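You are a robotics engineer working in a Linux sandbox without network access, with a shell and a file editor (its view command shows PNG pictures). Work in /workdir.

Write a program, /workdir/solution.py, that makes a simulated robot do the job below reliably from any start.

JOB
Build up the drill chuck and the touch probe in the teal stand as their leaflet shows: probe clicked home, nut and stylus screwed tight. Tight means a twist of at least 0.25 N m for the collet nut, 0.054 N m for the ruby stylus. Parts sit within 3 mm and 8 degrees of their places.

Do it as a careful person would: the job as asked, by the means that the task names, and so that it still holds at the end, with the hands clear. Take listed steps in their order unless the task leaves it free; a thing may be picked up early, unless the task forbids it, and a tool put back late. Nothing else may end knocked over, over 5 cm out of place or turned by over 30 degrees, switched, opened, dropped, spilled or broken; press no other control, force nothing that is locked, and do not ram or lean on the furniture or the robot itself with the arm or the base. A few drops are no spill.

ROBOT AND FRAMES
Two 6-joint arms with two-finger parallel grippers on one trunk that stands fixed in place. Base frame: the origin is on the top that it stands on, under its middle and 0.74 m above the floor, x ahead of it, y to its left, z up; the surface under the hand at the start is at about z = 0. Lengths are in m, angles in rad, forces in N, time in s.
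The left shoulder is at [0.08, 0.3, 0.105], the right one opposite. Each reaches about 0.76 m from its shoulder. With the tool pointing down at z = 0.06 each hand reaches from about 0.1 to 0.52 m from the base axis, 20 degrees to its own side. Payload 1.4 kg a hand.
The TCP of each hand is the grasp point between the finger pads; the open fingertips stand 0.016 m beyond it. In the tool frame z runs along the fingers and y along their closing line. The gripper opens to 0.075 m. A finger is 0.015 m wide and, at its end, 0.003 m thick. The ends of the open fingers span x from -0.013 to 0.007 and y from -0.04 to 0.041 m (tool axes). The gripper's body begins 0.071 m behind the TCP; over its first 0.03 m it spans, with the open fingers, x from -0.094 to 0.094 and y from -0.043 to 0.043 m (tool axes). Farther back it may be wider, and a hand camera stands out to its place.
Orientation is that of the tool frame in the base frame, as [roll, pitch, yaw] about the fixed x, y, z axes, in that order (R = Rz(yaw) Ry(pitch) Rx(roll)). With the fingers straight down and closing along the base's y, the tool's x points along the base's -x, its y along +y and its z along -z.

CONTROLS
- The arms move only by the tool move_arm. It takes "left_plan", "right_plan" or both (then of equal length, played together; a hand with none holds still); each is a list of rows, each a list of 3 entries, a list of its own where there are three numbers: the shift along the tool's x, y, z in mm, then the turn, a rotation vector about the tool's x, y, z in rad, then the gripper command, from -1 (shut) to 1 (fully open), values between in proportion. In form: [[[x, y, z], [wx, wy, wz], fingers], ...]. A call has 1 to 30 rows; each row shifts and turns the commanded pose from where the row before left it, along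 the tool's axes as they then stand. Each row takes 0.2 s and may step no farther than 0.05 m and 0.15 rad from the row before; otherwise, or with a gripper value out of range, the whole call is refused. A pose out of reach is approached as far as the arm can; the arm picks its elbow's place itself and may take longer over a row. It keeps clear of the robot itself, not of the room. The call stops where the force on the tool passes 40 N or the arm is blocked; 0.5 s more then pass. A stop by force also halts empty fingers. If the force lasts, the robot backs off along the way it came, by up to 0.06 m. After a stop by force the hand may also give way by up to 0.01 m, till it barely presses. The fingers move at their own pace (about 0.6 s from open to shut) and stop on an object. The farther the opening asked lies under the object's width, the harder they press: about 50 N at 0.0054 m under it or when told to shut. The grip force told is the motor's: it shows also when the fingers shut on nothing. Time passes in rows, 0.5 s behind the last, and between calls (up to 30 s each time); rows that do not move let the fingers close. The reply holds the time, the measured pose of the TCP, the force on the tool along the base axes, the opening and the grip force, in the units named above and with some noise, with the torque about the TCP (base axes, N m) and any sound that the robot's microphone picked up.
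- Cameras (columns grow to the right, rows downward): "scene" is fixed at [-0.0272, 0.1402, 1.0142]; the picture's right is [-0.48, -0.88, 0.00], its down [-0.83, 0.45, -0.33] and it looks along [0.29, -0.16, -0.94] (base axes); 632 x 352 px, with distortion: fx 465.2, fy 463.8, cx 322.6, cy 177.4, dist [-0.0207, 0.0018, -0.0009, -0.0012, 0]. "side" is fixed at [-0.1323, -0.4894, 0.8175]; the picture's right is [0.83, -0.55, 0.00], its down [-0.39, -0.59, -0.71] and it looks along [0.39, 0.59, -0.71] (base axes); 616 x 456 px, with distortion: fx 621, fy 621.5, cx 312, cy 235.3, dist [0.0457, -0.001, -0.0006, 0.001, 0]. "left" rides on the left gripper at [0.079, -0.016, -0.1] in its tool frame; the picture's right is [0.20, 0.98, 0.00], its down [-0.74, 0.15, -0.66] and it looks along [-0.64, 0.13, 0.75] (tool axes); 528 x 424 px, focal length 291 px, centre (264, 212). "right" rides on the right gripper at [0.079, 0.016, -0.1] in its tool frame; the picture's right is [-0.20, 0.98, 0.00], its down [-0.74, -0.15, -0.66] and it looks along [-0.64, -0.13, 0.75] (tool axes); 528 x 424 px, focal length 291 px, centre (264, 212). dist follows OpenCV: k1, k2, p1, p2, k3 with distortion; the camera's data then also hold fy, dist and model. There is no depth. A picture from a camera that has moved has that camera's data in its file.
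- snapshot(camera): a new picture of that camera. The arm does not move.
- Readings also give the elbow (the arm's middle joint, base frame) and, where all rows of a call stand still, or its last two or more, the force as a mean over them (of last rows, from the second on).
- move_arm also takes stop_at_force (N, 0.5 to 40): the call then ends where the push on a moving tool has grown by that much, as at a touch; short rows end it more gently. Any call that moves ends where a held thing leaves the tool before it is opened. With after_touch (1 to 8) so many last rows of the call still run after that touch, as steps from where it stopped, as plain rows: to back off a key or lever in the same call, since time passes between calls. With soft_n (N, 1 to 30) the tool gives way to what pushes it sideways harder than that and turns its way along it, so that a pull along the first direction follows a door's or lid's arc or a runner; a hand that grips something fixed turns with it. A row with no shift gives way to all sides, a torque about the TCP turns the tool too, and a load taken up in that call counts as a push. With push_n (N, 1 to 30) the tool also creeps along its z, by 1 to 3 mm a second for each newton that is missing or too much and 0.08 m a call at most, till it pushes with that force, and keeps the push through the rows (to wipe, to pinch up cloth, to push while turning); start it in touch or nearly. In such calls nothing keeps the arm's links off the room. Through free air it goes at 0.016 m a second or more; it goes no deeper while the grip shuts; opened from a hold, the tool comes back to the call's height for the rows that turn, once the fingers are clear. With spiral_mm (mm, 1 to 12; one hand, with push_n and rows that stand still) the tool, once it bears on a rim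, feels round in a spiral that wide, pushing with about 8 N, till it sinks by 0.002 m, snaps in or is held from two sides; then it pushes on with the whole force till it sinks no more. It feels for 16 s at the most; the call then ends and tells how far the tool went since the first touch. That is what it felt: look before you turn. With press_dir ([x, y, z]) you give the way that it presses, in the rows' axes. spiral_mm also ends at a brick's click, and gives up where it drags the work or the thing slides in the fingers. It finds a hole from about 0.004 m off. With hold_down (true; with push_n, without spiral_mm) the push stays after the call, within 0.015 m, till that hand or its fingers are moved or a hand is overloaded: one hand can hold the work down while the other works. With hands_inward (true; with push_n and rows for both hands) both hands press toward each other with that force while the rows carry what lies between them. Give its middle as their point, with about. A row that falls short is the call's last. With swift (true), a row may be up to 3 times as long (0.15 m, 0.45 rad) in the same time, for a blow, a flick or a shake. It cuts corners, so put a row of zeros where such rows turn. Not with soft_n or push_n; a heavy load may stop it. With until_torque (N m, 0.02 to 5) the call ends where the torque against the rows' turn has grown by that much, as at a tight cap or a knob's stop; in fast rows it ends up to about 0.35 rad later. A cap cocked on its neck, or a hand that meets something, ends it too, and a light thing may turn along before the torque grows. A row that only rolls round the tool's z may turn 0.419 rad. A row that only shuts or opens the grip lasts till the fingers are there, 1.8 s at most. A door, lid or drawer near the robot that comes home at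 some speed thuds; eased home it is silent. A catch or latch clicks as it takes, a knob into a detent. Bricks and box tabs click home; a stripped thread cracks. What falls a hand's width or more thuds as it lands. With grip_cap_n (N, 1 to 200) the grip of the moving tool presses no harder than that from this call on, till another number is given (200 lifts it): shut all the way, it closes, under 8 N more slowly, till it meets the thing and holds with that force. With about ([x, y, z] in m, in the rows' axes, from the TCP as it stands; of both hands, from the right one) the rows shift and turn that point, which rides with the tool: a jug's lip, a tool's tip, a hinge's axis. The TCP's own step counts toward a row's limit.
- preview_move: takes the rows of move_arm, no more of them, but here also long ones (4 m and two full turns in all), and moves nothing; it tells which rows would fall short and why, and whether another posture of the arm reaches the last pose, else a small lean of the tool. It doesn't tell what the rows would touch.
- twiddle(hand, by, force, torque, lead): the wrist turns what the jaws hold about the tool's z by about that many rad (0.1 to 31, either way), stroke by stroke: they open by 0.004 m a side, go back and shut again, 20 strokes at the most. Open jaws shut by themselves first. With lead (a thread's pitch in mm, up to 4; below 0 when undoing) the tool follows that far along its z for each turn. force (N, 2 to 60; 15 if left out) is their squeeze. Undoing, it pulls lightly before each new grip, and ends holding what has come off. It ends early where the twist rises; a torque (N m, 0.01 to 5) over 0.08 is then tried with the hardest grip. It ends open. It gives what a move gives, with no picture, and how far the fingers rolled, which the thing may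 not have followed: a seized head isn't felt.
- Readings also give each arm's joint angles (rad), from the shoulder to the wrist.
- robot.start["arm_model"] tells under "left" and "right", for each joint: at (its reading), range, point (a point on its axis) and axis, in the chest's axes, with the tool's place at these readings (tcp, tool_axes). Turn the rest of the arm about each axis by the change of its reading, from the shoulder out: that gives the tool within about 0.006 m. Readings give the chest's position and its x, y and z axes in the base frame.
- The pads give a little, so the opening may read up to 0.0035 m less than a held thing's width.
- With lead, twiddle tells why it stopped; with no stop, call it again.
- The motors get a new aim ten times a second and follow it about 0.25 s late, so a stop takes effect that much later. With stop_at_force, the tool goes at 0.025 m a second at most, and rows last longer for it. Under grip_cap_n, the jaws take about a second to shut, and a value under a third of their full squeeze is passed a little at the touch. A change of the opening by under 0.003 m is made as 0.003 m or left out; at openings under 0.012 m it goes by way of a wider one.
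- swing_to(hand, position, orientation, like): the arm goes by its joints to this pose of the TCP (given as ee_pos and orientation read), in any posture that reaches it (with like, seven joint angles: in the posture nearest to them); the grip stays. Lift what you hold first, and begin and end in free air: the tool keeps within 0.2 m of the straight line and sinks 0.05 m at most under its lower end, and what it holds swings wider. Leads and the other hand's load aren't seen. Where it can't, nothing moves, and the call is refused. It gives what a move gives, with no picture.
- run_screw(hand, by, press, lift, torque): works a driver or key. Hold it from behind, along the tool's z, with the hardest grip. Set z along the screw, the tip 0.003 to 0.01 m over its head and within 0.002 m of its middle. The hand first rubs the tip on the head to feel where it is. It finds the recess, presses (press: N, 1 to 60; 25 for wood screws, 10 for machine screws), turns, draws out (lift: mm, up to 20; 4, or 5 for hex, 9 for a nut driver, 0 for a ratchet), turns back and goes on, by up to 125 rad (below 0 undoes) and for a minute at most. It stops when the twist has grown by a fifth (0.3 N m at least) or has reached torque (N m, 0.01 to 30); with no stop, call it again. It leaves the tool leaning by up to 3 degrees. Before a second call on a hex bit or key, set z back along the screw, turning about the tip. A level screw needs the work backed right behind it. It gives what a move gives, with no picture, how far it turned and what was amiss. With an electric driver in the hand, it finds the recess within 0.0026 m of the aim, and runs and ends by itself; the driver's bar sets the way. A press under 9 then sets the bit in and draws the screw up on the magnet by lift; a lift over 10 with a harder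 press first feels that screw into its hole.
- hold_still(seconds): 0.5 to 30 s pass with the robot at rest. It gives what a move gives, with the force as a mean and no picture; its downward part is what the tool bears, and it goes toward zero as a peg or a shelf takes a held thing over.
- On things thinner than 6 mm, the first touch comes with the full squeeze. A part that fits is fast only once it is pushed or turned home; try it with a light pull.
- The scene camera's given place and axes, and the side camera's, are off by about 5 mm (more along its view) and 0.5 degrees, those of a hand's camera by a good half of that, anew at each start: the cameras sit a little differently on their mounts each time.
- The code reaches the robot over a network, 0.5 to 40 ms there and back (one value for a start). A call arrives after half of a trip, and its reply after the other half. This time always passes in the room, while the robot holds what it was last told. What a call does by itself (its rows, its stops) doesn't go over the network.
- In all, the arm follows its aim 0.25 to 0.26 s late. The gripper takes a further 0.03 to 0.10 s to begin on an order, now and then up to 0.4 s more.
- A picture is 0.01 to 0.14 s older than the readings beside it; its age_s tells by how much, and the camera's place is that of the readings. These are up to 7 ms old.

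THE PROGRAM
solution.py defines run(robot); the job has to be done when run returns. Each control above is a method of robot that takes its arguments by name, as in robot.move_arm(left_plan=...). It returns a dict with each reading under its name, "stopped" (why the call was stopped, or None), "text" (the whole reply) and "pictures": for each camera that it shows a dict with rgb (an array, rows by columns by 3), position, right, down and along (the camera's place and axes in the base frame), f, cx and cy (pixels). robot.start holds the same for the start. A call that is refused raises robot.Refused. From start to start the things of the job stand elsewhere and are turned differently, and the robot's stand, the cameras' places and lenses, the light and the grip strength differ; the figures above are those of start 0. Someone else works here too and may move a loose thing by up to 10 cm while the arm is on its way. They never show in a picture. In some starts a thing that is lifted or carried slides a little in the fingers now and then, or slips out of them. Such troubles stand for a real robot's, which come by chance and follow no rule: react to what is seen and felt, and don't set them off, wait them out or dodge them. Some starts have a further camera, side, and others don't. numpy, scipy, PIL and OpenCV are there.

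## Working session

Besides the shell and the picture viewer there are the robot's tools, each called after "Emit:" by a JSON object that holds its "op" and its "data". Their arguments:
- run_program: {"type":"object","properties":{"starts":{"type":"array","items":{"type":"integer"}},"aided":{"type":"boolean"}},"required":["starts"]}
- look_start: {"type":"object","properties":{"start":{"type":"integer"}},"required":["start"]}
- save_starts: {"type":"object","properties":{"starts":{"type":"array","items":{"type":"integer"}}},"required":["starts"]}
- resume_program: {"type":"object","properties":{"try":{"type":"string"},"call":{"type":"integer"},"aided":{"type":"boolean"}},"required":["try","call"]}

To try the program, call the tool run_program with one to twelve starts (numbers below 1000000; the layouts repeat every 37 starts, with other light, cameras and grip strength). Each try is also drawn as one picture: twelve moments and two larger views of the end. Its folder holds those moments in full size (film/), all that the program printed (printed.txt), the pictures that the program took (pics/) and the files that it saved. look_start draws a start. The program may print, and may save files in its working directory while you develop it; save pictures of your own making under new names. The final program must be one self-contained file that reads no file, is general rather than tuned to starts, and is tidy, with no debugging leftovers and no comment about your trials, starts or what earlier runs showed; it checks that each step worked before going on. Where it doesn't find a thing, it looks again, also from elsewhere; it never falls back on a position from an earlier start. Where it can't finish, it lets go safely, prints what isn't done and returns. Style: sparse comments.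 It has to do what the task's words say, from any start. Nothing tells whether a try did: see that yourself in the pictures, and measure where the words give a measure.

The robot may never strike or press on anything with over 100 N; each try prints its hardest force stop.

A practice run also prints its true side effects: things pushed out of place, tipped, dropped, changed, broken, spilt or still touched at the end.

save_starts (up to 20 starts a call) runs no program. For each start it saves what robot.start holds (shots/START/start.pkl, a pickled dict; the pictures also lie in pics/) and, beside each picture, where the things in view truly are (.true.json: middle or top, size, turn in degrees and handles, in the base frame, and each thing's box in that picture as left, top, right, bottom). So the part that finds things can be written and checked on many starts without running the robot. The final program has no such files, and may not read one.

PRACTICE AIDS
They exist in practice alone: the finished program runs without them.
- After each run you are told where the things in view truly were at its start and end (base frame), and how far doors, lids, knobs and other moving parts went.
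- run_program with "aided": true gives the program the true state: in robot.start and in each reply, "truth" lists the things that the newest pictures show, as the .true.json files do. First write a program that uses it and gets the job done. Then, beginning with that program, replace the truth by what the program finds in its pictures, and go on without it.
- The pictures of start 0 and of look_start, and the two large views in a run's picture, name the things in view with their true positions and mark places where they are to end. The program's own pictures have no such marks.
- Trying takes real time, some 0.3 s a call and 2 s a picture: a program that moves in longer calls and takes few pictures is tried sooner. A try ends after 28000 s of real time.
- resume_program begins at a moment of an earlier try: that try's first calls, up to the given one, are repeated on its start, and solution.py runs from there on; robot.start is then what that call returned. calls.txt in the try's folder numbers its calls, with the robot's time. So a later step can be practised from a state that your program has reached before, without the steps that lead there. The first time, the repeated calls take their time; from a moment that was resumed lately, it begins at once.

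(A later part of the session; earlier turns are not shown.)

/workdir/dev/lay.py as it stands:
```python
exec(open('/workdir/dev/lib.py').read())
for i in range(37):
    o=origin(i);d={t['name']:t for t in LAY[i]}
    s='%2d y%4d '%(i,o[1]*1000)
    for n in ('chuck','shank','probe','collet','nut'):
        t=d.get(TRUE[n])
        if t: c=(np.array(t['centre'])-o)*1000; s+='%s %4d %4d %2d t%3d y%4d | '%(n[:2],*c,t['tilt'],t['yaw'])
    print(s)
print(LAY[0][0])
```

```bash
cd /workdir && cat dev/t8.py; python dev/lay.py | head -37
```

```text
exec(open('/workdir/dev/lib.py').read())
def layout(st,rnd):
    cell,ex=BASE
    o=origin(st);cell.robot_pose=pose(-o);cell.furniture[0].T=cell.keep_out[0].T=cell.robot_pose
    for a in cell.arms: a.errors=USUAL.copy();a.bias=np.eye(4)
    for t in LAY[st]:
        for n,p in cell.parts.items():
            if TRUE[n]==t['name']:
                c=np.array(t['centre'])-o;T=spin(Z,np.radians(t['yaw']))@spin(Y,np.radians(t['tilt']));T[:3,3]=c-p.middle*T[:3,2];p.T=T
                if t['tilt']>10: T[2,3]=p.at_rest(c[0],c[1],0.,np.radians(t['tilt']))[2,3]
    L=sorted([t for t in LAY[st] if t['name']=='leaflet'],key=lambda t:-t['centre'][1])
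    for f,t in zip(cell.furniture[2:],L): f.T=pose((np.array(t['centre'])-o)*[1,1,0])@spin(Z,np.radians(t['yaw']+90))@pose([-.099,0,0])@spin(Y,PI/6)
    return cell
BASE=restore(None,'/workdir/runs/012_start7/base.pkl')
SEAT={'chuck':(.0472,.081,.085),'shank':(-.0472,.081,.085),'probe':(-.0472,.116,.025),'collet':(.0472,.104,.04),'drill':(.0472,.094,.05),'nut':(.0472,.118,.08),'stylus':(-.0472,.161,.02)}
if __name__=='__main__':
  leans=np.radians([0,15,25,35,45,52,58,65,72,80,90,-25,-35,-45,-52,-58,-65,-72,-80,-90])
  for st in range(37):
    cell=layout(st,0);s='%2d '%st;t0=time.time()
    for n in ('chuck','shank','collet','drill','nut','probe','stylus'):
        p=cell.parts[n];y,z,up=SEAT[n];best=(-1,)
        for arm,(along,depth,w) in [(a,np.array(g)*MM) for a in cell.arms for g in GRIPS[n]]:
            G=grip_pose(ROLLS[None],leans[:,None],along,depth)
            pr,above=pick_room(cell,arm,p,G,w+.012)
            sr=room_along(cell,arm,np.array([pose([0,y,z+u])@G for u in (.006*(n=='collet'),up,up/2)]),w+.01,(p,))
            sc=np.minimum(pr.max(1),sr.max(1));i=sc.argmax()
            best=max(best,(sc[i],arm.name[0],np.degrees(leans[i])))
        s+='%s %5.1f %s%4d | '%(n[:2],best[0]*1000,best[1],best[2]) if best[0]>0 else '%s   NONE     | '%n[:2]
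        p.T=pose([0,y,z])
    print(s,round(time.time()-t0))
 0 y  70 ch   89  -23 22 t 90 y 165 | sh  151  153 18 t 75 y 171 | pr  123   56 20 t 90 y   4 | co -130  -23 16 t  0 y -58 | nu   14 -155 32 t  0 y-100 | 
 1 y  70 ch   77  290 22 t 90 y-171 | sh   74   18 20 t 84 y -50 | pr  110  127 20 t 90 y  58 | co -131 -128 16 t  0 y 114 | nu   12 -159 32 t  0 y -97 | 
 2 y  70 ch  110  104 21 t 85 y -38 | sh  105    4 20 t 84 y  86 | pr  -85   73 20 t 90 y 100 | co -145 -191 16 t  0 y -25 | nu    8 -153 32 t  0 y -80 | 
 3 y  70 ch -135   97 19 t 76 y  24 | sh  -88   39 20 t 84 y -62 | pr   93  -97 20 t 90 y -49 | co  118  108 16 t  0 y  25 | nu   -3 -154 32 t  0 y -82 | 
 4 y  70 ch  104   83 22 t 90 y-124 | sh  149  178 18 t 76 y  23 | pr   95 -103 20 t 90 y  64 | co -101  -37 16 t  0 y   6 | nu   -6 -156 32 t  0 y -98 | 
 5 y 170 ch   91   22 23 t 90 y-117 | sh  -31  248 20 t 84 y 169 | pr  -94   33 20 t 90 y   5 | co  106  -72 16 t  0 y-148 | nu   -4 -153 32 t  0 y -91 | 
 6 y 170 ch   73   70 22 t 90 y-109 | sh   85  -49 20 t 84 y-105 | pr -199  -61 20 t 90 y-150 | co -120  -71 16 t  0 y -46 | nu   18 -161 32 t  0 y -85 | 
 7 y  20 ch -134  144 22 t 90 y-162 | sh   94  -31 20 t 84 y  27 | pr   88   89 20 t 90 y-102 | co  -82  -33 16 t  0 y -99 | nu   -6 -163 32 t  0 y -82 | 
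 8 y -29 ch -102  219 22 t 90 y -98 | sh  -96   81 20 t 84 y-125 | pr   94  -44 20 t 90 y-120 | co  113 -127 16 t  0 y -30 | nu    2 -151 32 t  0 y -83 | 
 9 y -29 ch  101  -52 22 t 90 y 121 | sh -107  195 20 t 84 y  66 | pr   46  110 20 t 90 y-130 | co -136  -52 16 t  0 y  37 | nu    5 -156 32 t  0 y -96 | 
10 y  70 ch   42  231 22 t 90 y   2 | sh -101   65 20 t 84 y 155 | pr  110   18 20 t 90 y  44 | co  102   92 16 t  0 y 112 | nu    3 -153 32 t  0 y -85 | 
11 y  70 ch  117    3 22 t 90 y  74 | sh  -80   22 20 t 84 y  99 | pr  -96 -282 20 t 90 y-105 | co  131 -245 16 t  0 y 152 | nu    6 -160 32 t  0 y -87 | 
12 y  70 ch  106   17 23 t 90 y -79 | sh -104   81 22 t 90 y -53 | pr  145 -175 20 t 90 y -90 | co  -77  -59 16 t  0 y 163 | nu   20 -159 32 t  0 y -93 | 
13 y 270 ch   90  102 22 t 90 y-112 | sh  -63  266 20 t 84 y-130 | pr -170 -128 20 t 90 y -56 | co  -90    9 16 t  0 y 145 | nu  -11 -159 32 t  0 y-108 | 
14 y 370 ch -120  173 22 t 90 y-116 | sh  149   -2 52 t180 y  -9 | pr  101  -77 20 t 90 y -19 | co  129 -177 16 t  0 y -51 | nu   -7 -166 32 t  0 y -88 | 
15 y  70 ch -104 -118 23 t 90 y 128 | sh   93  -76 20 t 84 y   0 | pr -158   71 20 t 90 y  24 | co  136 -148 16 t  0 y  98 | nu    8 -162 32 t  0 y-100 | 
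16 y 370 ch  -27  114 23 t 90 y -75 | sh -134  138 20 t 84 y 106 | pr  115  -72 20 t 90 y   6 | co -141 -217 16 t  0 y  53 | nu    4 -152 32 t  0 y -90 | 
17 y  70 ch -135  -90 20 t 75 y-122 | sh   89   78 20 t 84 y -46 | pr -180   88 20 t 90 y -19 | co   75  -31 16 t  0 y  78 | nu  -12 -152 32 t  0 y -82 | 
18 y 270 ch   -9  234 22 t 90 y  14 | sh  114   87 18 t 75 y 141 | pr   97  -32 20 t 90 y-100 | co  122 -111 16 t  0 y-161 | nu   -7 -165 32 t  0 y -89 | 
19 y  20 ch -106   40 22 t 90 y -13 | sh   75   91 20 t 84 y -37 | pr -153  -68 20 t 90 y -56 | co  102  -10 16 t  0 y-163 | nu   -6 -162 32 t  0 y -99 | 
20 y  70 ch   72  232 22 t 90 y-171 | sh -116  167 18 t 75 y -19 | pr   70  -18 20 t 90 y 143 | co   56  -92 16 t  0 y  59 | nu    1 -145 32 t  0 y -92 | 
21 y  70 ch   76  107 22 t 90 y 159 | sh  -81  -23 20 t 84 y -91 | pr -231 -184 20 t 90 y 154 | co -204   30 16 t  0 y -83 | nu   -6 -163 32 t  0 y -84 | 
22 y  70 ch   37  239 22 t 90 y   3 | sh   77  -45 20 t 84 y  90 | pr  -63    9 20 t 90 y-173 | co -184    6 16 t  0 y-143 | nu   -5 -165 32 t  0 y -93 | 
23 y 120 ch  -11  255 22 t 90 y-141 | sh  113  113 20 t 84 y   9 | pr  107   -1 20 t 90 y 110 | co  124 -104 16 t  0 y -27 | nu    4 -148 32 t  0 y -96 | 
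24 y  20 ch -140  144 22 t 90 y  16 | sh   85  -94 18 t 75 y -45 | pr -138  -18 20 t 90 y -16 | co -164  -52 16 t  0 y-109 | nu    2 -154 32 t  0 y -91 | 
25 y  70 ch  -34  240 22 t 90 y  18 | sh  140 -108 23 t 90 y 173 | pr -125   24 20 t 90 y  91 | co -141 -303 16 t  0 y  11 | nu    5 -167 32 t  0 y -91 | 
26 y -29 ch   62  251 22 t 90 y 170 | sh  -53  255 20 t 84 y  20 | pr   98  -55 20 t 90 y -25 | co -130  -98 16 t  0 y  72 | nu  -10 -159 32 t  0 y-100 | 
27 y  20 ch   99   70 22 t 90 y -37 | sh  118  234 20 t 84 y   9 | pr  125 -203 20 t 90 y 107 | co -143  130 16 t  0 y  67 | nu   12 -164 32 t  0 y -86 | 
28 y -29 ch -101  109 20 t 75 y  66 | sh -143  162 17 t 76 y   7 | pr  119 -153 20 t 90 y -95 | co -100   56 16 t  0 y 144 | nu   -6 -157 32 t  0 y -91 | 
29 y  70 ch -113  -64 22 t 90 y 177 | sh  -95  104 20 t 84 y-135 | pr    1  121 20 t 90 y  83 | co   86   99 16 t  0 y -68 | nu   -1 -164 32 t  0 y -84 | 
30 y  70 ch -111  -32 22 t 90 y -99 | sh    1  225 18 t 75 y -88 | pr  101   39 20 t 90 y-153 | co -103  107 16 t  0 y  62 | nu   -1 -163 32 t  0 y -85 | 
31 y -29 ch   69  233 22 t 90 y  -2 | sh   99  -93 22 t 90 y-147 | pr  -83  -71 20 t 90 y-169 | co   91   97 16 t  0 y-169 | nu    2 -164 32 t  0 y -98 | 
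32 y  70 ch -132   17 22 t 90 y -87 | sh   75   30 22 t 90 y-100 | pr -163 -123 20 t 90 y -74 | co -260 -219 16 t  0 y 125 | nu  -10 -159 32 t  0 y -90 | 
33 y -29 ch   50  280 22 t 90 y 101 | sh  -60  256 20 t 84 y 140 | pr -188 -124 20 t 90 y-107 | co  -83   67 16 t  0 y 177 | nu    5 -159 32 t  0 y -88 | 
34 y 170 ch  -22  237 19 t 76 y  -6 | sh  103  -81 20 t 84 y 116 | pr -158  -34 20 t 90 y -17 | co -116    7 16 t  0 y-124 | nu    4 -151 32 t  0 y -92 | 
35 y  70 ch   54  110 22 t 90 y   9 | sh   68  -66 20 t 84 y  49 | pr  -71  -41 20 t 90 y -47 | co -212 -160 16 t  0 y 113 | nu    6 -160 32 t  0 y -86 | 
36 y  70 ch  157  -62 23 t 90 y  19 | sh  -61    5 17 t 76 y-104 | pr   96   37 20 t 90 y -11 | co -171 -218 16 t  0 y-146 | nu   -7 -155 32 t  0 y -77 | 
```

```bash
cd /workdir && ls && wc -l src/*.py && cat build.sh && cat src/a_geom.py src/b_model.py
```

```text
__pycache__
build.sh
dev
pics
runs
shots
solution.py
src
start0
tmp
  175 src/a_geom.py
  195 src/b_model.py
  174 src/c_view.py
  182 src/d_arm.py
  251 src/e_cell.py
  110 src/f_survey.py
  207 src/g_find.py
  140 src/h_grasp.py
  146 src/i_handle.py
  245 src/j_build.py
   89 src/k_job.py
 1914 total
#!/bin/bash
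cd /workdir
if [ -n "$1" ]; then cat src/[a-z]_*.py dev/harness.py dev/$1.py > solution.py; else cat src/[a-z]_*.py | grep -v '#D$' > solution.py; fi
python -m py_compile solution.py && wc -l solution.py
"""Builds up the drill chuck and the touch probe in the teal stand.

Everything is reckoned in the frame of the teal stand (origin under its middle, DRILL socket at +y).
The hand cameras measure the stands' edges, which calibrates the arms and places each picture.
"""
import cv2
import numpy as np
from numpy.linalg import inv, norm
from scipy.spatial.transform import Rotation

PI = np.pi
MM = 0.001
X, Y, Z = np.eye(3)


class Trouble(Exception):
    """A step went wrong; looking again and another go may mend it."""


# ---------------------------------------------------------------- geometry

def unit(v):
    return v / np.maximum(norm(v, axis=-1, keepdims=True), 1e-12)


def pose(shift=(0, 0, 0), turn=(0, 0, 0)):
    shift, turn = np.broadcast_arrays(np.asarray(shift, float), np.asarray(turn, float))
    T = np.zeros(shift.shape[:-1] + (4, 4))
    T[..., :3, :3] = Rotation.from_rotvec(turn.reshape(-1, 3).copy()).as_matrix().reshape(shift.shape + (3,))
    T[..., :3, 3] = shift
    T[..., 3, 3] = 1
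    return T


def spin(axis, angle):
    return pose(turn=np.asarray(angle, float)[..., None] * axis)


def frame(origin, z, x=(1, 0.013, 0.007)):
    z = unit(np.asarray(z, float))
    y = unit(np.cross(z, x))
    T = np.zeros(np.broadcast_shapes(np.shape(origin), y.shape)[:-1] + (4, 4))
    T[..., :3, 0], T[..., :3, 1], T[..., :3, 2], T[..., :3, 3] = np.cross(y, z), y, z, origin
    T[..., 3, 3] = 1
    return T


def carry(T, points):
    return points @ T[..., :3, :3].swapaxes(-1, -2) + T[..., None, :3, 3]


def rotvec(T):
    return Rotation.from_matrix(T[..., :3, :3].reshape(-1, 3, 3)).as_rotvec().reshape(T.shape[:-2] + (3,))


def gap(A, B):
    """Shift and turn, in world axes, that lead from pose A to pose B."""
    return np.concatenate([B[..., :3, 3] - A[..., :3, 3], rotvec(B @ inv(A))], -1)


def nudge(T, step):
    out = pose(turn=step[..., 3:]) @ T
    out[..., :3, 3] = T[..., :3, 3] + step[..., :3]
    return out


def glide(A, B, n):
    return nudge(A, np.linspace(0, 1, n + 1)[1:, None] * gap(A, B))


def tilt(T):
    return np.arccos(np.clip(T[..., 2, 2], -1, 1))


def ramp(value, low, high):
    return np.clip((value - low) / (high - low), 0, 1)


def grid(*axes):
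    return np.stack(np.meshgrid(*axes, indexing="ij"), -1).reshape(-1, len(axes))


# ---------------------------------------------------------------- the arm's build

JOINT_AT = np.array([[0, 0, 0], [20, 0, 0], [0, 0, 264], [245, 0, 60], [0, 0, -74], [0, 0, 0]]) * MM
JOINT_AXIS = np.array([Z, Y, Y, Y, X, Z])
LOW = np.array([-2.5, -1.5, -1.25, -3.07, -1.5, -2.03])
HIGH = np.array([2.5, 2.02, 1.45, -0.07, 1.5, 2.03])
FLANGE = pose([-0.044, 0, -0.1663], PI * Y)
LINK_MASS = [(1, 1.47, (0, 0, 0.13)), (2, 0.98, (0.12, 0, 0.054)), (3, 0.47, (0, 0, -0.058)), (5, 0.7, (0, 0, -0.07))]
FULL_OPEN = 0.075


def chain(q):
    """Frames of the six links and of the tool, from the shoulder."""
    steps = pose(JOINT_AT, q[..., None] * JOINT_AXIS)
    frames = [steps[..., 0, :, :]]
    for j in range(1, 6):
        frames.append(frames[-1] @ steps[..., j, :, :])
    return frames + [frames[-1] @ FLANGE]


def joints_for(T):
    """Joint angles for tool poses given from the shoulder; NaN where out of reach."""
    H = T @ inv(FLANGE)
    x, y, z = np.moveaxis(H[..., :3, 3], -1, 0)
    heading = np.arctan2(y, x)
    M = spin(Z, -heading) @ H
    pitch = np.arctan2(M[..., 0, 2], M[..., 2, 2])
    u, v = np.hypot(x, y) - 0.02 + 0.074 * np.sin(pitch), z + 0.074 * np.cos(pitch)
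    upper, fore = 0.264, np.hypot(0.245, 0.06)
    with np.errstate(invalid="ignore"):
        bend = np.arccos((u * u + v * v - upper ** 2 - fore ** 2) / (2 * upper * fore))
    shoulder = np.arctan2(u, v) - np.arctan2(fore * np.sin(bend), upper + fore * np.cos(bend))
    elbow = bend + np.arctan2(0.06, 0.245) - PI / 2
    return np.stack([heading, shoulder, elbow, pitch - shoulder - elbow, -np.arcsin(np.clip(M[..., 1, 2], -1, 1)),
                     np.arctan2(M[..., 1, 0], M[..., 1, 1])], -1)


def jacobian(frames):
    axes = np.stack([F[..., :3, :3] @ axis for F, axis in zip(frames, JOINT_AXIS)], -2)
    levers = np.stack([frames[-1][..., :3, 3] - F[..., :3, 3] for F in frames[:6]], -2)
    return np.concatenate([np.cross(axes, levers), axes], -1).swapaxes(-1, -2)


def nimbleness(q):
    """Near zero where the arm is close to a posture that it can't be steered in."""
    return np.linalg.svd(jacobian(chain(q)), compute_uv=False)[..., -1]


def slack(q):
    return np.nan_to_num(np.minimum(q - LOW, HIGH - q).min(-1), nan=-1)


def weight_torque(frames, weights):
    torque = np.zeros(frames[0].shape[:-2] + (6,))
    for link, mass, centre in weights:
        at = carry(frames[link], np.array([centre]))[..., 0, :]
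        for j in range(1, min(link, 5) + 1):
            lever = np.cross(at - frames[j][..., :3, 3], -9.81 * mass * Z)
            torque[..., j] += (lever * (frames[j][..., :3, :3] @ JOINT_AXIS[j])).sum(-1)
    return torque


def beads(a, b, n):
    return np.linspace(a, b, n) * MM


def finger_balls():
    """Balls (x, y, z, radius) that fill a finger whose pad lies in the plane y = 0."""
    rows = []
    for z, back, front, thick, n in [(14, -4, 5, 4, 4), (10, -9, 5, 5, 4), (5, -14, 5, 7, 4), (-1, -19, 4, 9, 4),
                                     (-8, -24, 4, 11, 4), (-17, -30, 3, 14, 4), (-28, -38, 1, 18, 4),
                                     (-41, -52, -1, 23, 4), (-57, -80, -4, 31, 6)]:
        rows.append(beads([back, thick / 2, z, thick / 2], [front, thick / 2, z, thick / 2], n))
    return np.vstack(rows)


FINGER = finger_balls()
PALM = np.vstack([beads([x, -34, z, 15], [x, 34, z, 15], 5) for x, z in ((-82, -74), (-58, -74), (-34, -77), (-12, -80))]
                 + [beads([-44, 0, -100, 30], [-44, 0, -166, 32], 4), beads([-80, 0, -95, 20], [-80, 0, -105, 20], 1)])
LINK_BALLS = {0: beads([0, 0, -70, 55], [10, 0, 0, 58], 2), 1: beads([0, 0, 50, 42], [0, 0, 264, 52], 6),
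              2: beads([20, 0, 55, 48], [245, 0, 60, 42], 7),
              3: np.vstack([beads([60, 0, -74, 42], [45, 0, -25, 38], 2)])}


def hand_balls(opening, side):
    finger = FINGER + [0, opening / 2, 0, 0]
    camera = np.vstack([beads([-10, 0, -120, 9], [66, -15 * side, -114, 9], 7), beads([84, -17 * side, -108, 21], 0, 1)])
    return np.vstack([finger, finger * [1, -1, 1, 1], PALM, camera])


def moved_balls(T, balls):
    centres = carry(T, balls[:, :3])
    return np.concatenate([centres, np.broadcast_to(balls[:, 3:], centres.shape[:-1] + (1,))], -1)


# ---------------------------------------------------------------- the things

def line(a, b, n):
    """Edge samples: rows of place and direction."""
    a, b = np.array(a, float), np.array(b, float)
    return np.hstack([a + (b - a) * ((np.arange(n) + 0.5) / n)[:, None], np.tile(unit(b - a), (n, 1))])


def circle(x, y, z, r, n):
    a = (np.arange(n) + 0.5) * 2 * PI / n
    return np.column_stack([x + r * np.cos(a), y + r * np.sin(a), z + 0 * a, -np.sin(a), np.cos(a), 0 * a])


def outline(corners, pitch):
    corners = np.array(corners, float)
    return np.vstack([line(a, b, max(3, int(norm(b - a) / pitch))) for a, b in zip(corners, np.roll(corners, -1, 0))])


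class Solid:
    """Boxes (low corner, high corner) and upright cones (x, y, z0, z1, r0, r1) at a pose T."""

    def __init__(self, boxes=(), cones=(), T=None, edges=None, dark=False):
        self.dark = dark
        self.boxes = np.reshape(boxes, (-1, 2, 3)) * MM
        self.cones = np.reshape(cones, (-1, 6)) * MM
        self.T = np.eye(4) if T is None else T
        self.own_edges = None if edges is None else edges * [MM, MM, MM, 1, 1, 1]
        corners = [self.boxes.reshape(-1, 3)]
        for x, y, z0, z1, r0, r1 in self.cones:
            r = max(r0, r1)
            corners.append([[x - r, y - r, z0], [x + r, y + r, z1]])
        corners = np.vstack(corners)
        self.bounds = corners.min(0), corners.max(0)

    def edges(self, eye):
        return self.own_edges

    def distance(self, points, near=0.08):
        p = carry(inv(self.T), points)
        low, high = self.bounds
        out = norm(np.maximum(np.abs(p - (low + high) / 2) - (high - low) / 2, 0), axis=-1)
        close = out < near
        p, best = p[close], np.inf
        for low, high in self.boxes:
            d = np.abs(p - (low + high) / 2) - (high - low) / 2
            best = np.minimum(best, norm(np.maximum(d, 0), axis=-1) + np.minimum(d.max(-1), 0))
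        for x, y, z0, z1, r0, r1 in self.cones:
            side = np.hypot(p[:, 0] - x, p[:, 1] - y) - np.interp(p[:, 2], [z0, z1], [r0, r1])
            end = np.maximum(z0 - p[:, 2], p[:, 2] - z1)
            best = np.minimum(best, np.hypot(np.maximum(side, 0), np.maximum(end, 0)) + np.minimum(np.maximum(side, end), 0))
        out[close] = best
        return out

    def hides(self, points, eye, skin=3e-4):
        back = inv(self.T)
        p = carry(back, points)
        d = carry(back, eye[None]) - p
        d = np.where(np.abs(d) < 1e-9, 1e-9, d)

        def crosses(low, high):
            a, b = (low - p) / d, (high - p) / d
            return np.maximum(np.minimum(a, b).max(1), 0) < np.minimum(np.maximum(a, b).min(1), 1)

        close = crosses(*self.bounds)
        p, d = p[close], d[close]
        hit = np.zeros(len(p), bool)
        for low, high in self.boxes if len(p) else ():
            hit |= crosses(low + skin, high - skin)
        for x, y, z0, z1, r0, r1 in self.cones if len(p) else ():
            a, b = (z0 + skin - p[:, 2]) / d[:, 2], (z1 - skin - p[:, 2]) / d[:, 2]
            t0, t1 = np.maximum(np.minimum(a, b), 0), np.minimum(np.maximum(a, b), 1)
            slope = (r1 - r0) / (z1 - z0)
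            u, v, r, dr = p[:, 0] - x, p[:, 1] - y, r0 - skin + slope * (p[:, 2] - z0), slope * d[:, 2]
            A, B, C = d[:, 0] ** 2 + d[:, 1] ** 2 - dr * dr, u * d[:, 0] + v * d[:, 1] - r * dr, u * u + v * v - r * r
            t = np.array([t0, t1, np.clip(-B / np.maximum(A, 1e-12), t0, t1)])
            hit |= (t0 < t1) & (((A * t + 2 * B) * t + C).min(0) < 0)
        close[close] = hit
        return close


SOCKET_Y, SOCKET_TOP, KEY_HEIGHT = 0.0472, 0.080, 0.010
PLATE = np.array([5.2, -180.8, 90, 55, 19.7])


def make_stands():
    """The teal stand with the grey stand and the plate that are screwed down beside it."""
    edges, boxes, cones = [], [], []

    def block(x, y, dx, dy, z0, z1, pitch=7):
        corners = [(x - dx, y - dy), (x + dx, y - dy), (x + dx, y + dy), (x - dx, y + dy)]
        boxes.append([(*corners[0], z0), (*corners[2], z1)])
        edges.append(outline([(*c, z1) for c in corners], pitch))
        edges.append(outline([(*c, z0) for c in corners], 2 * pitch))
        edges.extend(line((*c, z0), (*c, z1), 8) for c in corners if z1 - z0 > 30)

    def ring(x, y, z0, z1, bore):
        cones.append((x, y, z0, z1, 24, 24))
        edges.extend([circle(x, y, z1, 24, 24), circle(x, y, z0, 24, 24), circle(x, y, z1, bore, 20)])

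    block(0, 0, 32, 80, 7, 72)
    block(0, 0, 41.2, 94.5, 0, 7, 9)
    block(10, 175.8, 75, 30.2, 4.5, 71.7)
    block(10, 175.8, 88, 36, 0, 4.5, 11)
    block(*PLATE[:4], 0, PLATE[4])
    for k in (-1, 1):
        y = k * SOCKET_Y / MM
        ring(0, y, 72, 80, 16)
        ring(10 + k * 42.2, 175.8, 71.7, 78, 16.5)
        boxes.extend([(-8, y + j - 5.5, 79), (8, y + j + 5.5, 90)] for j in (-21.5, 21.5))
        edges.append(outline([(-32, y + a, 44.3 + b) for a, b in ((-22.2, -8.4), (22.2, -8.4), (22.2, 8.4), (-22.2, 8.4))], 6))
    edges.extend([circle(-58, -150.7, PLATE[4], 11.4, 12), circle(66.5, -180.8, PLATE[4], 10.5, 12)])
    return Solid(boxes, cones, edges=np.vstack(edges))


STEEL, DARK, BLUE, GOLD, RUBY = range(5)
HOLDER = [(-68.4, 3, STEEL), (-66.5, 4.7, STEEL), (-62.4, 4.7, STEEL), (-61, 3, STEEL), (-48.3, 3, STEEL), (-48.3, 8.7, STEEL),
          (0, 15.9, DARK), (0, 23, DARK), (7.3, 23, DARK), (11, 19.3, DARK), (15, 23, DARK), (20, 23, DARK)]
# Turned profiles as (z, radius, material up to the next point), the bore at the top, the mass, and the tilts it can rest at.
PROFILES = {
    "shank": (HOLDER + [(20, 20, BLUE), (36, 20, BLUE)], 10, 0.45, (76, 84, 91, 180)),
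    "probe": ([(-12, 10, STEEL), (0, 10, STEEL), (0, 20, STEEL), (8.5, 20, DARK), (18, 20, BLUE), (34.5, 20, BLUE),
               (45, 10.8, BLUE)], 3, 0.2, (90, 0, 180)),
    "chuck": (HOLDER + [(20, 15.5, STEEL), (37, 15.5, STEEL), (50, 15.8, STEEL)], 12.3, 0.48, (76, 84, 91, 180)),
    "nut": ([(0, 20.5, DARK), (16.3, 20.5, DARK), (23, 17, DARK)], 8.2, 0.15, (0, 90, 180)),
    "collet": ([(0, 9, GOLD), (25, 12.2, GOLD), (32, 12.2, GOLD)], 6.5, 0.05, (0, 84, 180)),
    "drill": ([(0, 6, STEEL), (50, 6, DARK), (92, 6, DARK), (96, 0.5, DARK)], 0, 0.05, (90,)),
    "stylus": ([(-6, 2, STEEL), (0, 2, STEEL), (0, 7, STEEL), (12, 7, STEEL), (12, 2, STEEL), (51.5, 2, RUBY),
                (53, 3.5, RUBY), (55, 4, RUBY), (57, 3.5, RUBY), (59, 1, RUBY)], 0, 0.01, (93,)),
}
MARK_AT = {"shank": 0.028, "probe": 0.026, "chuck": 0.01, "nut": 0.011, "collet": 0.016, "drill": 0.07, "stylus": 0.055}
ORDER = "chuck", "shank", "collet", "drill", "nut", "probe", "stylus"
PUT_TILTS = {"shank": [86], "probe": [90], "chuck": [89], "nut": [0, 90], "collet": [0, 84], "drill": [90], "stylus": [93]}
PLATE_HOLES = {"drill": (-0.058, -0.2105, 0.004), "stylus": (0.004, -0.2105, 0.0197)}


class Part(Solid):
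    def __init__(self, name):
        rows, bore, self.mass, rests = PROFILES[name]
        super().__init__(cones=[(0, 0, a[0], b[0], a[1], b[1]) for a, b in zip(rows, rows[1:]) if b[0] > a[0]], dark=True)
        self.name, self.bore, self.rests = name, bore * MM, np.radians(rests)
        self.put_tilts = np.radians(PUT_TILTS[name])
        self.z, self.r = np.array(rows)[:, :2].T * MM
        self.material = np.array(rows)[:, 2].astype(int)
        self.middle, self.mark = (self.z[0] + self.z[-1]) / 2, MARK_AT[name]
        z = np.linspace(self.z[0], self.z[-1], 100)[1:-1]
        self.centre = np.array([np.average(z, weights=self.radius(z) ** 2) * Z])
        self.balls = np.vstack([[(0, 0, z, r) for z, r in zip(np.linspace(z0, z1, n), np.linspace(r0, r1, n))]
                                for _, _, z0, z1, r0, r1 in self.cones for n in [int((z1 - z0) / 0.008) + 2]])
        self.own = self.material_at(np.array([[1, 0, self.mark]]))[0]
        self.spots, self.spot_material, self.area = map(np.array, zip(*map(self.aspect, np.linspace(0, PI, 13))))
        self.T, self.turned = None, 0.0

    def radius(self, z):
        return np.interp(z, self.z + 1e-9 * np.arange(len(self.z)), self.r, left=-1, right=-1)

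    def aspect(self, angle):
        """Spots on the part as seen from this angle off its axis (every third lies just beside it), their materials, the area."""
        size = np.hypot(self.z[-1] - self.middle, self.r.max()) + 0.006
        across = np.linspace(-1, 1, 61)
        rays = grid(size * across, (self.r.max() + 0.006) * across[::2], size * across[::-1])
        rays = (carry(spin(Y, angle), rays) + self.middle * Z).reshape(-1, len(across), 3)
        inside = np.hypot(rays[..., 0], rays[..., 1]) < self.radius(rays[..., 2])
        hit, depth = inside.any(1), self.distance(rays)
        beside = np.abs(depth.min(1) - 0.004) < 0.0015
        on, off, share = rays[hit, inside[hit].argmax(1)], rays[beside, depth[beside].argmin(1)], np.arange(48) * 0.618034 % 1
        weights = np.cumsum(np.bincount(self.material_at(on))[self.material_at(on)] ** -0.7)
        spots = on[np.searchsorted(weights, share * weights[-1])]
        spots[::3] = off[(share[::3] * len(off)).astype(int)]
        return spots, self.material_at(spots), hit.mean()

    def material_at(self, points):
        material = self.material[np.searchsorted(self.z, points[:, 2]).clip(1, len(self.z) - 1) - 1]
        return np.where(norm(points[:, :2], axis=1) < self.bore * (points[:, 2] > self.z[-1] - 0.004), DARK, material)

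    def at_rest(self, x, y, heading, lean):
        """Poses with the most telling spot over (x, y) and the lowest point on the bench or the plate."""
        T = spin(Z, heading) @ spin(Y, lean)
        lean = np.asarray(lean)[..., None]
        on_plate = (np.abs(x / MM - PLATE[0]) < PLATE[2]) & (np.abs(y / MM - PLATE[1]) < PLATE[3])
        T[..., 0, 3], T[..., 1, 3] = x - self.mark * T[..., 0, 2], y - self.mark * T[..., 1, 2]
        T[..., 2, 3] = (self.r * np.abs(np.sin(lean)) - self.z * np.cos(lean)).max(-1) + on_plate * PLATE[4] * MM
        return T

    def edges(self, eye):
        """Creases, and the outline as seen from eye (in the part's frame)."""
        rings = [(z, r) for z, r in zip(self.z, self.r) if r > 0.005] + [(self.z[-1], self.bore)] * (self.bore > 0)
        edges = [circle(0, 0, z, r, int(12 + r / 0.0012)) for z, r in rings]
        for _, _, z0, z1, r0, r1 in self.cones:
            c = (r0 + (r1 - r0) * (eye[2] - z0) / (z1 - z0)) / max(np.hypot(eye[0], eye[1]), 1e-6)
            for a in np.arctan2(eye[1], eye[0]) + np.arccos(c) * np.array([-1, 1]) if abs(c) < 1 else ():
                way = np.array([np.cos(a), np.sin(a), 0])
                edges.append(line(r0 * way + z0 * Z, r1 * way + z1 * Z, int((z1 - z0) / 0.0025) + 1))
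        return np.vstack(edges)
```

```bash
cd /workdir && cat src/c_view.py src/d_arm.py
```

```text
# ---------------------------------------------------------------- pictures

def placed(T, edges):
    return np.hstack([carry(T, edges[:, :3]), edges[:, 3:] @ T[:3, :3].T])


def soft_weight(error, scale):
    return 1 / (1 + (error / scale) ** 2) ** 2


class View:
    """One picture with its camera's pose T and the robot's balls that may hide things in it."""

    def __init__(self, picture, camera, T=None):
        self.camera, self.placed, self.maps = camera, False, {}
        self.rgb = np.asarray(picture["rgb"])
        self.image = cv2.GaussianBlur(self.rgb.astype(np.float32), (0, 0), 0.6)
        self.T = frame(picture["position"], picture["along"], picture["right"]) if T is None else T
        self.focal = np.array([picture["f"], picture.get("fy", picture["f"])])
        self.centre = np.array([picture["cx"], picture["cy"]]) - 0.5
        self.distortion = picture.get("dist")
        self.size = np.array(self.rgb.shape[1::-1])
        self.robot_depth = np.full(self.rgb.shape[:2], 9, np.float32)

    @property
    def eye(self):
        return self.T[:3, 3]

    def depth(self, points):
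        return (points - self.eye) @ self.T[:3, 2]

    def project(self, points):
        c = (points - self.eye) @ self.T[:3, :3]
        x = np.clip(c[..., :2] / np.maximum(c[..., 2:], 1e-3), -9, 9)
        if self.distortion is not None:
            k1, k2, p1, p2, k3 = self.distortion
            r2 = np.minimum((x * x).sum(-1, keepdims=True), 2)
            x = x * (1 + r2 * (k1 + r2 * (k2 + r2 * k3))) + 2 * x[..., :1] * x[..., 1:] * [p1, p2] + (r2 + 2 * x * x) * [p2, p1]
        return x * self.focal + self.centre

    def rays(self, pixels):
        def through(p):
            return np.column_stack([(p - self.centre) / self.focal, np.ones(len(p))]) @ self.T[:3, :3].T
        return through(2 * pixels - self.project(self.eye + through(pixels)))

    def block_out(self, balls):
        balls = balls[self.depth(balls[:, :3]) > 1.2 * balls[:, 3]]
        balls = balls[np.argsort(-self.depth(balls[:, :3]))]
        rims = carry(frame(balls[:, :3], balls[:, :3] - self.eye), circle(0, 0, 0, 1.05, 12)[:, :3])
        rims = balls[:, None, :3] + (rims - balls[:, None, :3]) * balls[:, None, 3:]
        for rim, depth in zip(self.project(rims), self.depth(balls[:, :3])):
            cv2.fillConvexPoly(self.robot_depth, np.rint(rim).astype(np.int32), float(depth))
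        self.robot_depth = cv2.erode(self.robot_depth, np.ones((7, 7)))

    def sample(self, layer, pixels):
        i = np.rint(np.clip(pixels, 0, self.size - 1)).astype(int)
        return layer[i[..., 1], i[..., 0]]

    def sees(self, points, solids):
        pixels, depth = self.project(points), self.depth(points)
        seen = (pixels > 3).all(-1) & (pixels < self.size - 4).all(-1) & (depth > 0.03) & (points[:, 2] > -0.001)
        seen &= self.sample(self.robot_depth, pixels) > depth + 0.012
        for solid in solids:
            seen[seen] = ~solid.hides(points[seen], self.eye)
        return seen

    def edges_of(self, solid, solids):
        edges = placed(solid.T, solid.edges(carry(inv(solid.T), self.eye[None])[0]))
        return edges[self.sees(edges[:, :3], [solid] + [s for s in solids if s is not solid])]

    def crossings(self, edges):
        """Pixels of edge samples, their normals, and how many pixels a shift moves them along those."""
        points = edges[:, :3]
        pixels = self.project(points)
        slopes = np.stack([self.project(points + 1e-5 * axis) - pixels for axis in (X, Y, Z)], -1) / 1e-5
        along = unit((slopes @ edges[:, 3:, None])[..., 0])
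        normals = along[:, ::-1] * [-1, 1]
        return pixels, normals, (normals[:, None] @ slopes)[:, 0]

    def offsets(self, pixels, normals, reach):
        """Distance along each normal to the likeliest colour step, and a weight for it."""
        s = np.arange(-reach - 1.5, reach + 1.6, 0.5)
        profile = 0
        for k in (-1.2, 0, 1.2):
            at = ((pixels + k * normals[:, ::-1] * [1, -1])[:, None] + s[:, None] * normals[:, None]).astype(np.float32)
            profile = profile + cv2.remap(self.image, at[..., 0], at[..., 1], cv2.INTER_CUBIC, borderMode=cv2.BORDER_REPLICATE) / 3
        step = norm(profile[:, 2:] - profile[:, :-2], axis=2)
        s, middle = s[2:-2], step[:, 1:-1]
        score = (middle >= step[:, :-2]) * (middle > step[:, 2:]) * np.sqrt(middle) * np.exp(-(s / reach) ** 2)
        i, j = np.arange(len(pixels)), score.argmax(1)
        a, b, c = step[i, j], step[i, j + 1], step[i, j + 2]
        weight = (score[i, j] > 0) * np.clip((b - 3) / 9, 0, 1)
        return (weight > 0) * (s[j] + 0.25 * (a - c) / np.minimum(a - 2 * b + c, -1e-6)), weight

    def edge_maps(self, blur):
        """How much each pixel looks like an edge, for eight directions of its normal."""
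        if blur in self.maps:
            return self.maps[blur]
        gx, gy = cv2.Sobel(self.image, -1, 1, 0) / 8, cv2.Sobel(self.image, -1, 0, 1) / 8
        maps = []
        for a in np.arange(8, dtype=np.float32) * np.float32(PI / 8):
            c, s = np.cos(a), np.sin(a)
            m = np.maximum(norm(gx * c + gy * s, axis=2) - 1.5 * norm(gy * c - gx * s, axis=2) - 1, 0)
            m = m / (m + 4) * (self.robot_depth > 8)
            maps.append(cv2.GaussianBlur(m, (0, 0), blur) - 0.7 * cv2.GaussianBlur(m, (0, 0), 4 * blur))
        self.maps = {blur: np.array(maps)}
        return self.maps[blur]

    def edge_score(self, maps, edges, poses):
        pixels = self.project(carry(poses, edges[:, :3]))
        along = self.project(carry(poses, edges[:, :3] + MM * edges[:, 3:])) - pixels
        way = np.rint(np.arctan2(along[..., 0], -along[..., 1]) / (PI / 8)).astype(int) % 8
        i = np.rint(np.clip(pixels, 0, self.size - 1)).astype(int)
        return (maps[way, i[..., 1], i[..., 0]] * (np.abs(i - pixels) < 1).all(-1)).mean(-1)

    def aim_at(self, edges, spread, count, random):
        """Searches the camera's likely poses for the one that puts the edges where the picture has them."""
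        coarse, fine = self.edge_maps(3.5), self.edge_maps(1.5)
        steps = random.multivariate_normal(np.zeros(6), 2 * spread, count)
        middle = edges[:, :3].mean(0) - self.eye
        for maps, size in ((coarse, 1), (coarse, 0.6), (fine, 0.3), (fine, 0.15), (fine, 0)):
            best = steps[np.argsort(-self.edge_score(maps, edges, self.T @ inv(nudge(self.T, steps))))[:40]]
            turns = size * random.normal(size=(40, 40, 3)) * 0.03
            shifts = size * random.normal(size=(40, 40, 3)) * 0.004 - np.cross(turns, middle)
            steps = np.vstack([best, (best[:, None] + np.concatenate([shifts, turns], -1)).reshape(-1, 6)])
        self.T = nudge(self.T, best[0])


def solve_edges(J, offset, weight, reach, prior, pull):
    """Robust step that brings edge samples onto the picture's edges; also its information and the share that fits."""
    step = np.zeros(J.shape[1])
    for _ in range(6):
        w = 2 * weight * soft_weight(offset - J @ step, max(reach / 4, 0.6))
        information = J.T @ (J * w[:, None])
        step = np.linalg.solve(information + prior, J.T @ (w * offset) + prior @ pull)
    return step, information, (weight > 0.3) & (np.abs(offset - J @ step) < 1)


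def place_camera(view, stands, solids, expected, spread, reaches):
    """Fits the camera's pose to the stands' edges. Returns their information and which of them fit."""
    information, fits = np.zeros((6, 6)), np.zeros(0, bool)
    for reach in reaches:
        edges = view.edges_of(stands, solids)
        if len(edges) < 25:
            return np.zeros((6, 6)), np.zeros(0, bool)
        pixels, normals, slopes = view.crossings(edges)
        J = -np.hstack([slopes, np.cross(edges[:, :3] - view.eye, slopes)])
        step, information, fits = solve_edges(J, *view.offsets(pixels, normals, reach), reach, inv(spread), gap(view.T, expected))
        view.T = nudge(view.T, step)
    return information, fits


def fit_solid(solid, views, solids, spread, reaches=(5, 3, 2, 2), pivot=0.0, expected=None):
    """Fits a thing's pose to its edges; spread is the doubt in its pose, about the point pivot on its axis.

    Returns the share of the edge samples that fit, their number, and the doubt that remains.
    """
    shift = pose(pivot * Z)
    expected = (solid.T if expected is None else expected) @ shift
    for reach in reaches:
        T, rows = solid.T @ shift, []
        for view in views:
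            edges = view.edges_of(solid, solids)
            if len(edges):
                pixels, normals, slopes = view.crossings(edges)
                rows.append(np.column_stack([slopes, np.cross(edges[:, :3] - T[:3, 3], slopes), *view.offsets(pixels, normals, reach)]))
        if not rows:
            return 0.0, 0, spread
        rows = np.vstack(rows)
        step, information, fits = solve_edges(rows[:, :6], rows[:, 6], rows[:, 7], reach, inv(spread), gap(T, expected))
        solid.T = nudge(T, step) @ inv(shift)
    return fits.mean(), len(fits), inv(information + inv(spread))


# ---------------------------------------------------------------- one arm

# What sets the true arm apart from its readings, each with its usual value and its doubt.
USUAL, DOUBT = np.array(
    [(0, 0.015)] * 3 + [(0, 0.065), (0, 0.04), (0, 0.05)]  # joint zeros
    + [(0.004, 0.015), (0, 0.006), (0, 0.004), (0, 0.007), (-0.016, 0.01), (0, 0.001)]  # shift and turn of the whole reach
    + [(0.0009, 0.0004), (0.002, 0.0012), (0.007, 0.003), (0.009, 0.004)]  # flex per N m
    + [(0.0015, 0.002), (0.002, 0.0015), (-0.002, 0.001), (-0.001, 0.001)]  # play
    + [(0, 0.003)] * 3 + [(0, 0.005)] * 3  # the camera's mount
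    + [(0, 0.006), (0, 0.006), (0, 0.006)]).T  # the shoulder's place and heading
STIFFNESS = np.array([80, 80, 80, 10, 10, 10])
PICTURE_SCATTER = np.diag([4e-4] * 3 + [1.5e-3] * 3) ** 2


class Arm:
    """Joint angles q are always as read; poses are true ones, after calibration."""

    def __init__(self, cell, name):
        self.cell, self.name = cell, name
        self.side = k = 1 if name == "left" else -1
        self.shoulder = pose([0.06, 0.3 * k, 0.105])
        self.mount = frame([0.0787, -0.0163 * k, -0.1002], [-0.6429, 0.1332 * k, 0.7543], [0.2028 * k, 0.9792, 0])
        self.errors, self.doubt = USUAL.copy(), np.diag(DOUBT ** 2)
        self.sights = []
        self.bias = np.eye(4)
        self.q, self.play = None, np.zeros(6)
        self.load, self.load_pose, self.grasp, self.bearing = None, None, None, 1.0
        self.push = np.zeros(6)
        self.fingers = 1.0

    def read(self, reply):
        T = pose(reply[self.name + "_ee_pos"], Rotation.from_euler("xyz", reply[self.name + "_orientation"]).as_rotvec())
        q = joints_for(inv(self.shoulder) @ T)
        if self.q is None:
            self.aim = self.command = q
        else:
            self.play = np.clip(self.play + (q - self.q) / 0.002, -1, 1)
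        self.q = q
        self.opening = reply[self.name + "_opening"]
        self.force = np.array(reply[self.name + "_contact_force"])
        self.torque = np.array(reply[self.name + "_wrist_torque"])

    def strain(self, q):
        """How far each of the first twenty errors puts the joints off their readings."""
        frames, eye = chain(np.nan_to_num(q, nan=0.5)), np.eye(6)
        torque = weight_torque(frames, LINK_MASS) - 0.4 * self.effort(frames)
        J = jacobian(frames)
        reach = np.tile(eye, q.shape[:-1] + (1, 1))
        reach[..., :3, 3:] = np.cross(frames[-1][..., None, :3, 3], np.eye(3))
        reach = J.swapaxes(-1, -2) @ np.linalg.solve(J @ J.swapaxes(-1, -2) + 1e-4 * eye, reach)
        return np.concatenate([0 * J + eye, reach, (eye * torque[..., None])[..., 1:5],
                               (eye * np.tanh(10 * torque[..., None]))[..., [1, 4]], (0 * J + eye * self.play)[..., [0, 5]]], -1)

    def root(self, errors):
        return self.cell.robot_pose @ self.shoulder @ pose([*errors[26:28], 0], errors[28] * Z)

    def lens(self, errors=None):
        return nudge(self.mount, (self.errors if errors is None else errors)[20:26])

    def camera_model(self, q, strain, errors):
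        return self.root(errors) @ chain(q + strain @ errors[:20])[-1] @ self.lens(errors)

    def camera_slopes(self, q, strain):
        T = self.camera_model(q, strain, self.errors)
        return T, np.stack([gap(T, self.camera_model(q, strain, self.errors + e)) for e in 1e-5 * np.eye(len(DOUBT))], -1) / 1e-5

    def calibrate(self):
        q, strain, seen, information = map(np.array, zip(*self.sights))
        weight = information @ inv(np.eye(6) + PICTURE_SCATTER @ information)
        for _ in range(2):
            T, J = self.camera_slopes(q, strain)
            miss = gap(T, seen)
            w = weight
            for _ in range(3):
                self.doubt = inv(np.einsum("nia,nij,njb->ab", J, w, J, optimize=True) + np.diag(DOUBT ** -2))
                step = self.doubt @ (np.einsum("nia,nij,nj->a", J, w, miss, optimize=True) + (USUAL - self.errors) / DOUBT ** 2)
                rest = miss - J @ step
                w = weight / (1 + np.einsum("ni,nij,nj->n", rest, weight, rest) / 25)[:, None, None]
            self.errors = self.errors + step

    def frames(self, q):
        root = self.bias @ self.root(self.errors)
        return [root @ F for F in chain(q + self.strain(q) @ self.errors[:20])]

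    @property
    def tool(self):
        return self.frames(self.q)[-1]

    def solve(self, T, roughly=False):
        T = inv(self.bias @ self.root(self.errors)) @ T
        shifted = inv(pose(self.errors[6:9], self.errors[9:12])) @ T
        q = joints_for(shifted) - self.errors[:6]
        for _ in range(0 if roughly else 3):
            known = np.nan_to_num(q, nan=0.5)
            shifted = nudge(shifted, gap(chain(known + self.strain(known) @ self.errors[:20])[-1], T))
            q = joints_for(shifted) - self.errors[:6] + 0 * q
        return q

    def balls(self, q, opening=None):
        """The balls of the links, and those of the hand."""
        frames = self.frames(q)
        links = np.concatenate([moved_balls(frames[j], b) for j, b in LINK_BALLS.items()], -2)
        return links, moved_balls(frames[-1], hand_balls(self.opening if opening is None else opening, self.side))

    def effort(self, frames):
        """The joint torques that bear the load and make the push."""
        push = (self.push.reshape(2, 3) @ self.cell.robot_pose[:3, :3]).ravel()
        weights = [(6, self.bearing * self.load.mass, carry(self.load_pose, self.load.centre)[0])] if self.load else []
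        return push @ jacobian(frames) - weight_torque(frames, weights)

    def follow(self, path, **options):
        """Plays a list of joint aims, a row each. Returns why it stopped short, or None."""
        self.aim = path[-1]
        path = np.vstack([self.command, path + self.effort(chain(np.array(path))) / STIFFNESS])
        T = chain(path)[-1]
        steps = gap(T[:-1], T[1:])
        pieces = np.maximum(norm(steps[:, :3], axis=1) / 0.04, norm(steps[:, 3:], axis=1) / 0.12).astype(int) + 1
        path = np.vstack([np.linspace(a, b, n + 1)[1:] for a, b, n in zip(path, path[1:], pieces)]).clip(LOW - 0.02, HIGH + 0.02)
        for i in range(0, len(path), 30):
            commands = np.vstack([self.command, path[i:i + 30]])
            T = chain(commands)[-1]
            steps = inv(T[:-1]) @ T[1:]
            rows = [[(s[:3, 3] / MM).tolist(), w.tolist(), float(self.fingers)] for s, w in zip(steps, rotvec(steps))]
            self.command = commands[-1]
            reply = self.cell.ask("move_arm", **{self.name + "_plan": rows}, **options)
            if reply["stopped"] or "out of reach" in reply["text"]:
                self.aim = self.command = self.q
                return reply["stopped"] or "out of reach"
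        return None

    def rows_through(self, corners, pace=1.0):
        """Joint aims along straight joint moves from the present aim, easing in and out."""
        corners = np.vstack([self.aim, corners])
        fine = np.vstack([corners[:1]] + [np.linspace(a, b, 21)[1:] for a, b in zip(corners, corners[1:])])
        T = chain(fine)[-1]
        steps = gap(T[:-1], T[1:])
        length = np.maximum.reduce([norm(steps[:, :3], axis=1) / 0.03, norm(steps[:, 3:], axis=1) / 0.095,
                                    np.abs(np.diff(fine, axis=0)).max(1) / 0.12]) / pace
        length = np.r_[0, np.cumsum(length + 1e-9)]
        t = np.linspace(0, 1, int(length[-1]) + 2)[1:]
        at = length[-1] * (t - 0.4 * np.sin(2 * PI * t) / (2 * PI))
        return np.column_stack([np.interp(at, length, column) for column in fine.T])

    def through(self, poses, **options):
        """Leads the tool through these poses, a row each; the aim keeps its lead over the readings."""
        q = self.solve(np.concatenate([self.tool[None], poses]))
        if slack(q).min() < -0.025:
            raise Trouble(f"the {self.name} arm can't reach that far")
        return self.follow(self.aim + q[1:] - q[0], **options)

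    def move(self, T, speed=0.08, **options):
        step = gap(self.tool, T)
        rows = int(max(norm(step[:3]), 0.15 * norm(step[3:])) / (0.2 * speed)) + 1
        return self.through(glide(self.tool, T, rows), **options)

    def shift(self, by, speed=0.08, **options):
        return self.move(pose(by) @ self.tool, speed, **options)

    def settle(self, T, within=0.0007, tries=8):
        """Leads the aim on until the tool is at T."""
        for _ in range(tries):
            miss = gap(self.tool, T)
            if max(norm(miss[:3]), 0.06 * norm(miss[3:])) < within:
                break
            self.move(T)

    def grip(self, opening, **options):
        self.fingers = np.clip(2 * opening / FULL_OPEN - 1, -1, 1)
        self.follow([self.aim], **options)

    def relax(self):
        """Takes off whatever the arm presses or bears."""
        self.push, self.bearing = np.zeros(6), 0.0
        self.follow([self.q])

    def resync(self):
        """In free air, a lag beyond the joints' friction means that the command isn't where it is thought to be."""
        lag = self.aim - self.q
        excess = lag - lag.clip(-0.01, 0.01)
        self.aim, self.command = self.aim - excess, self.command - excess
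```

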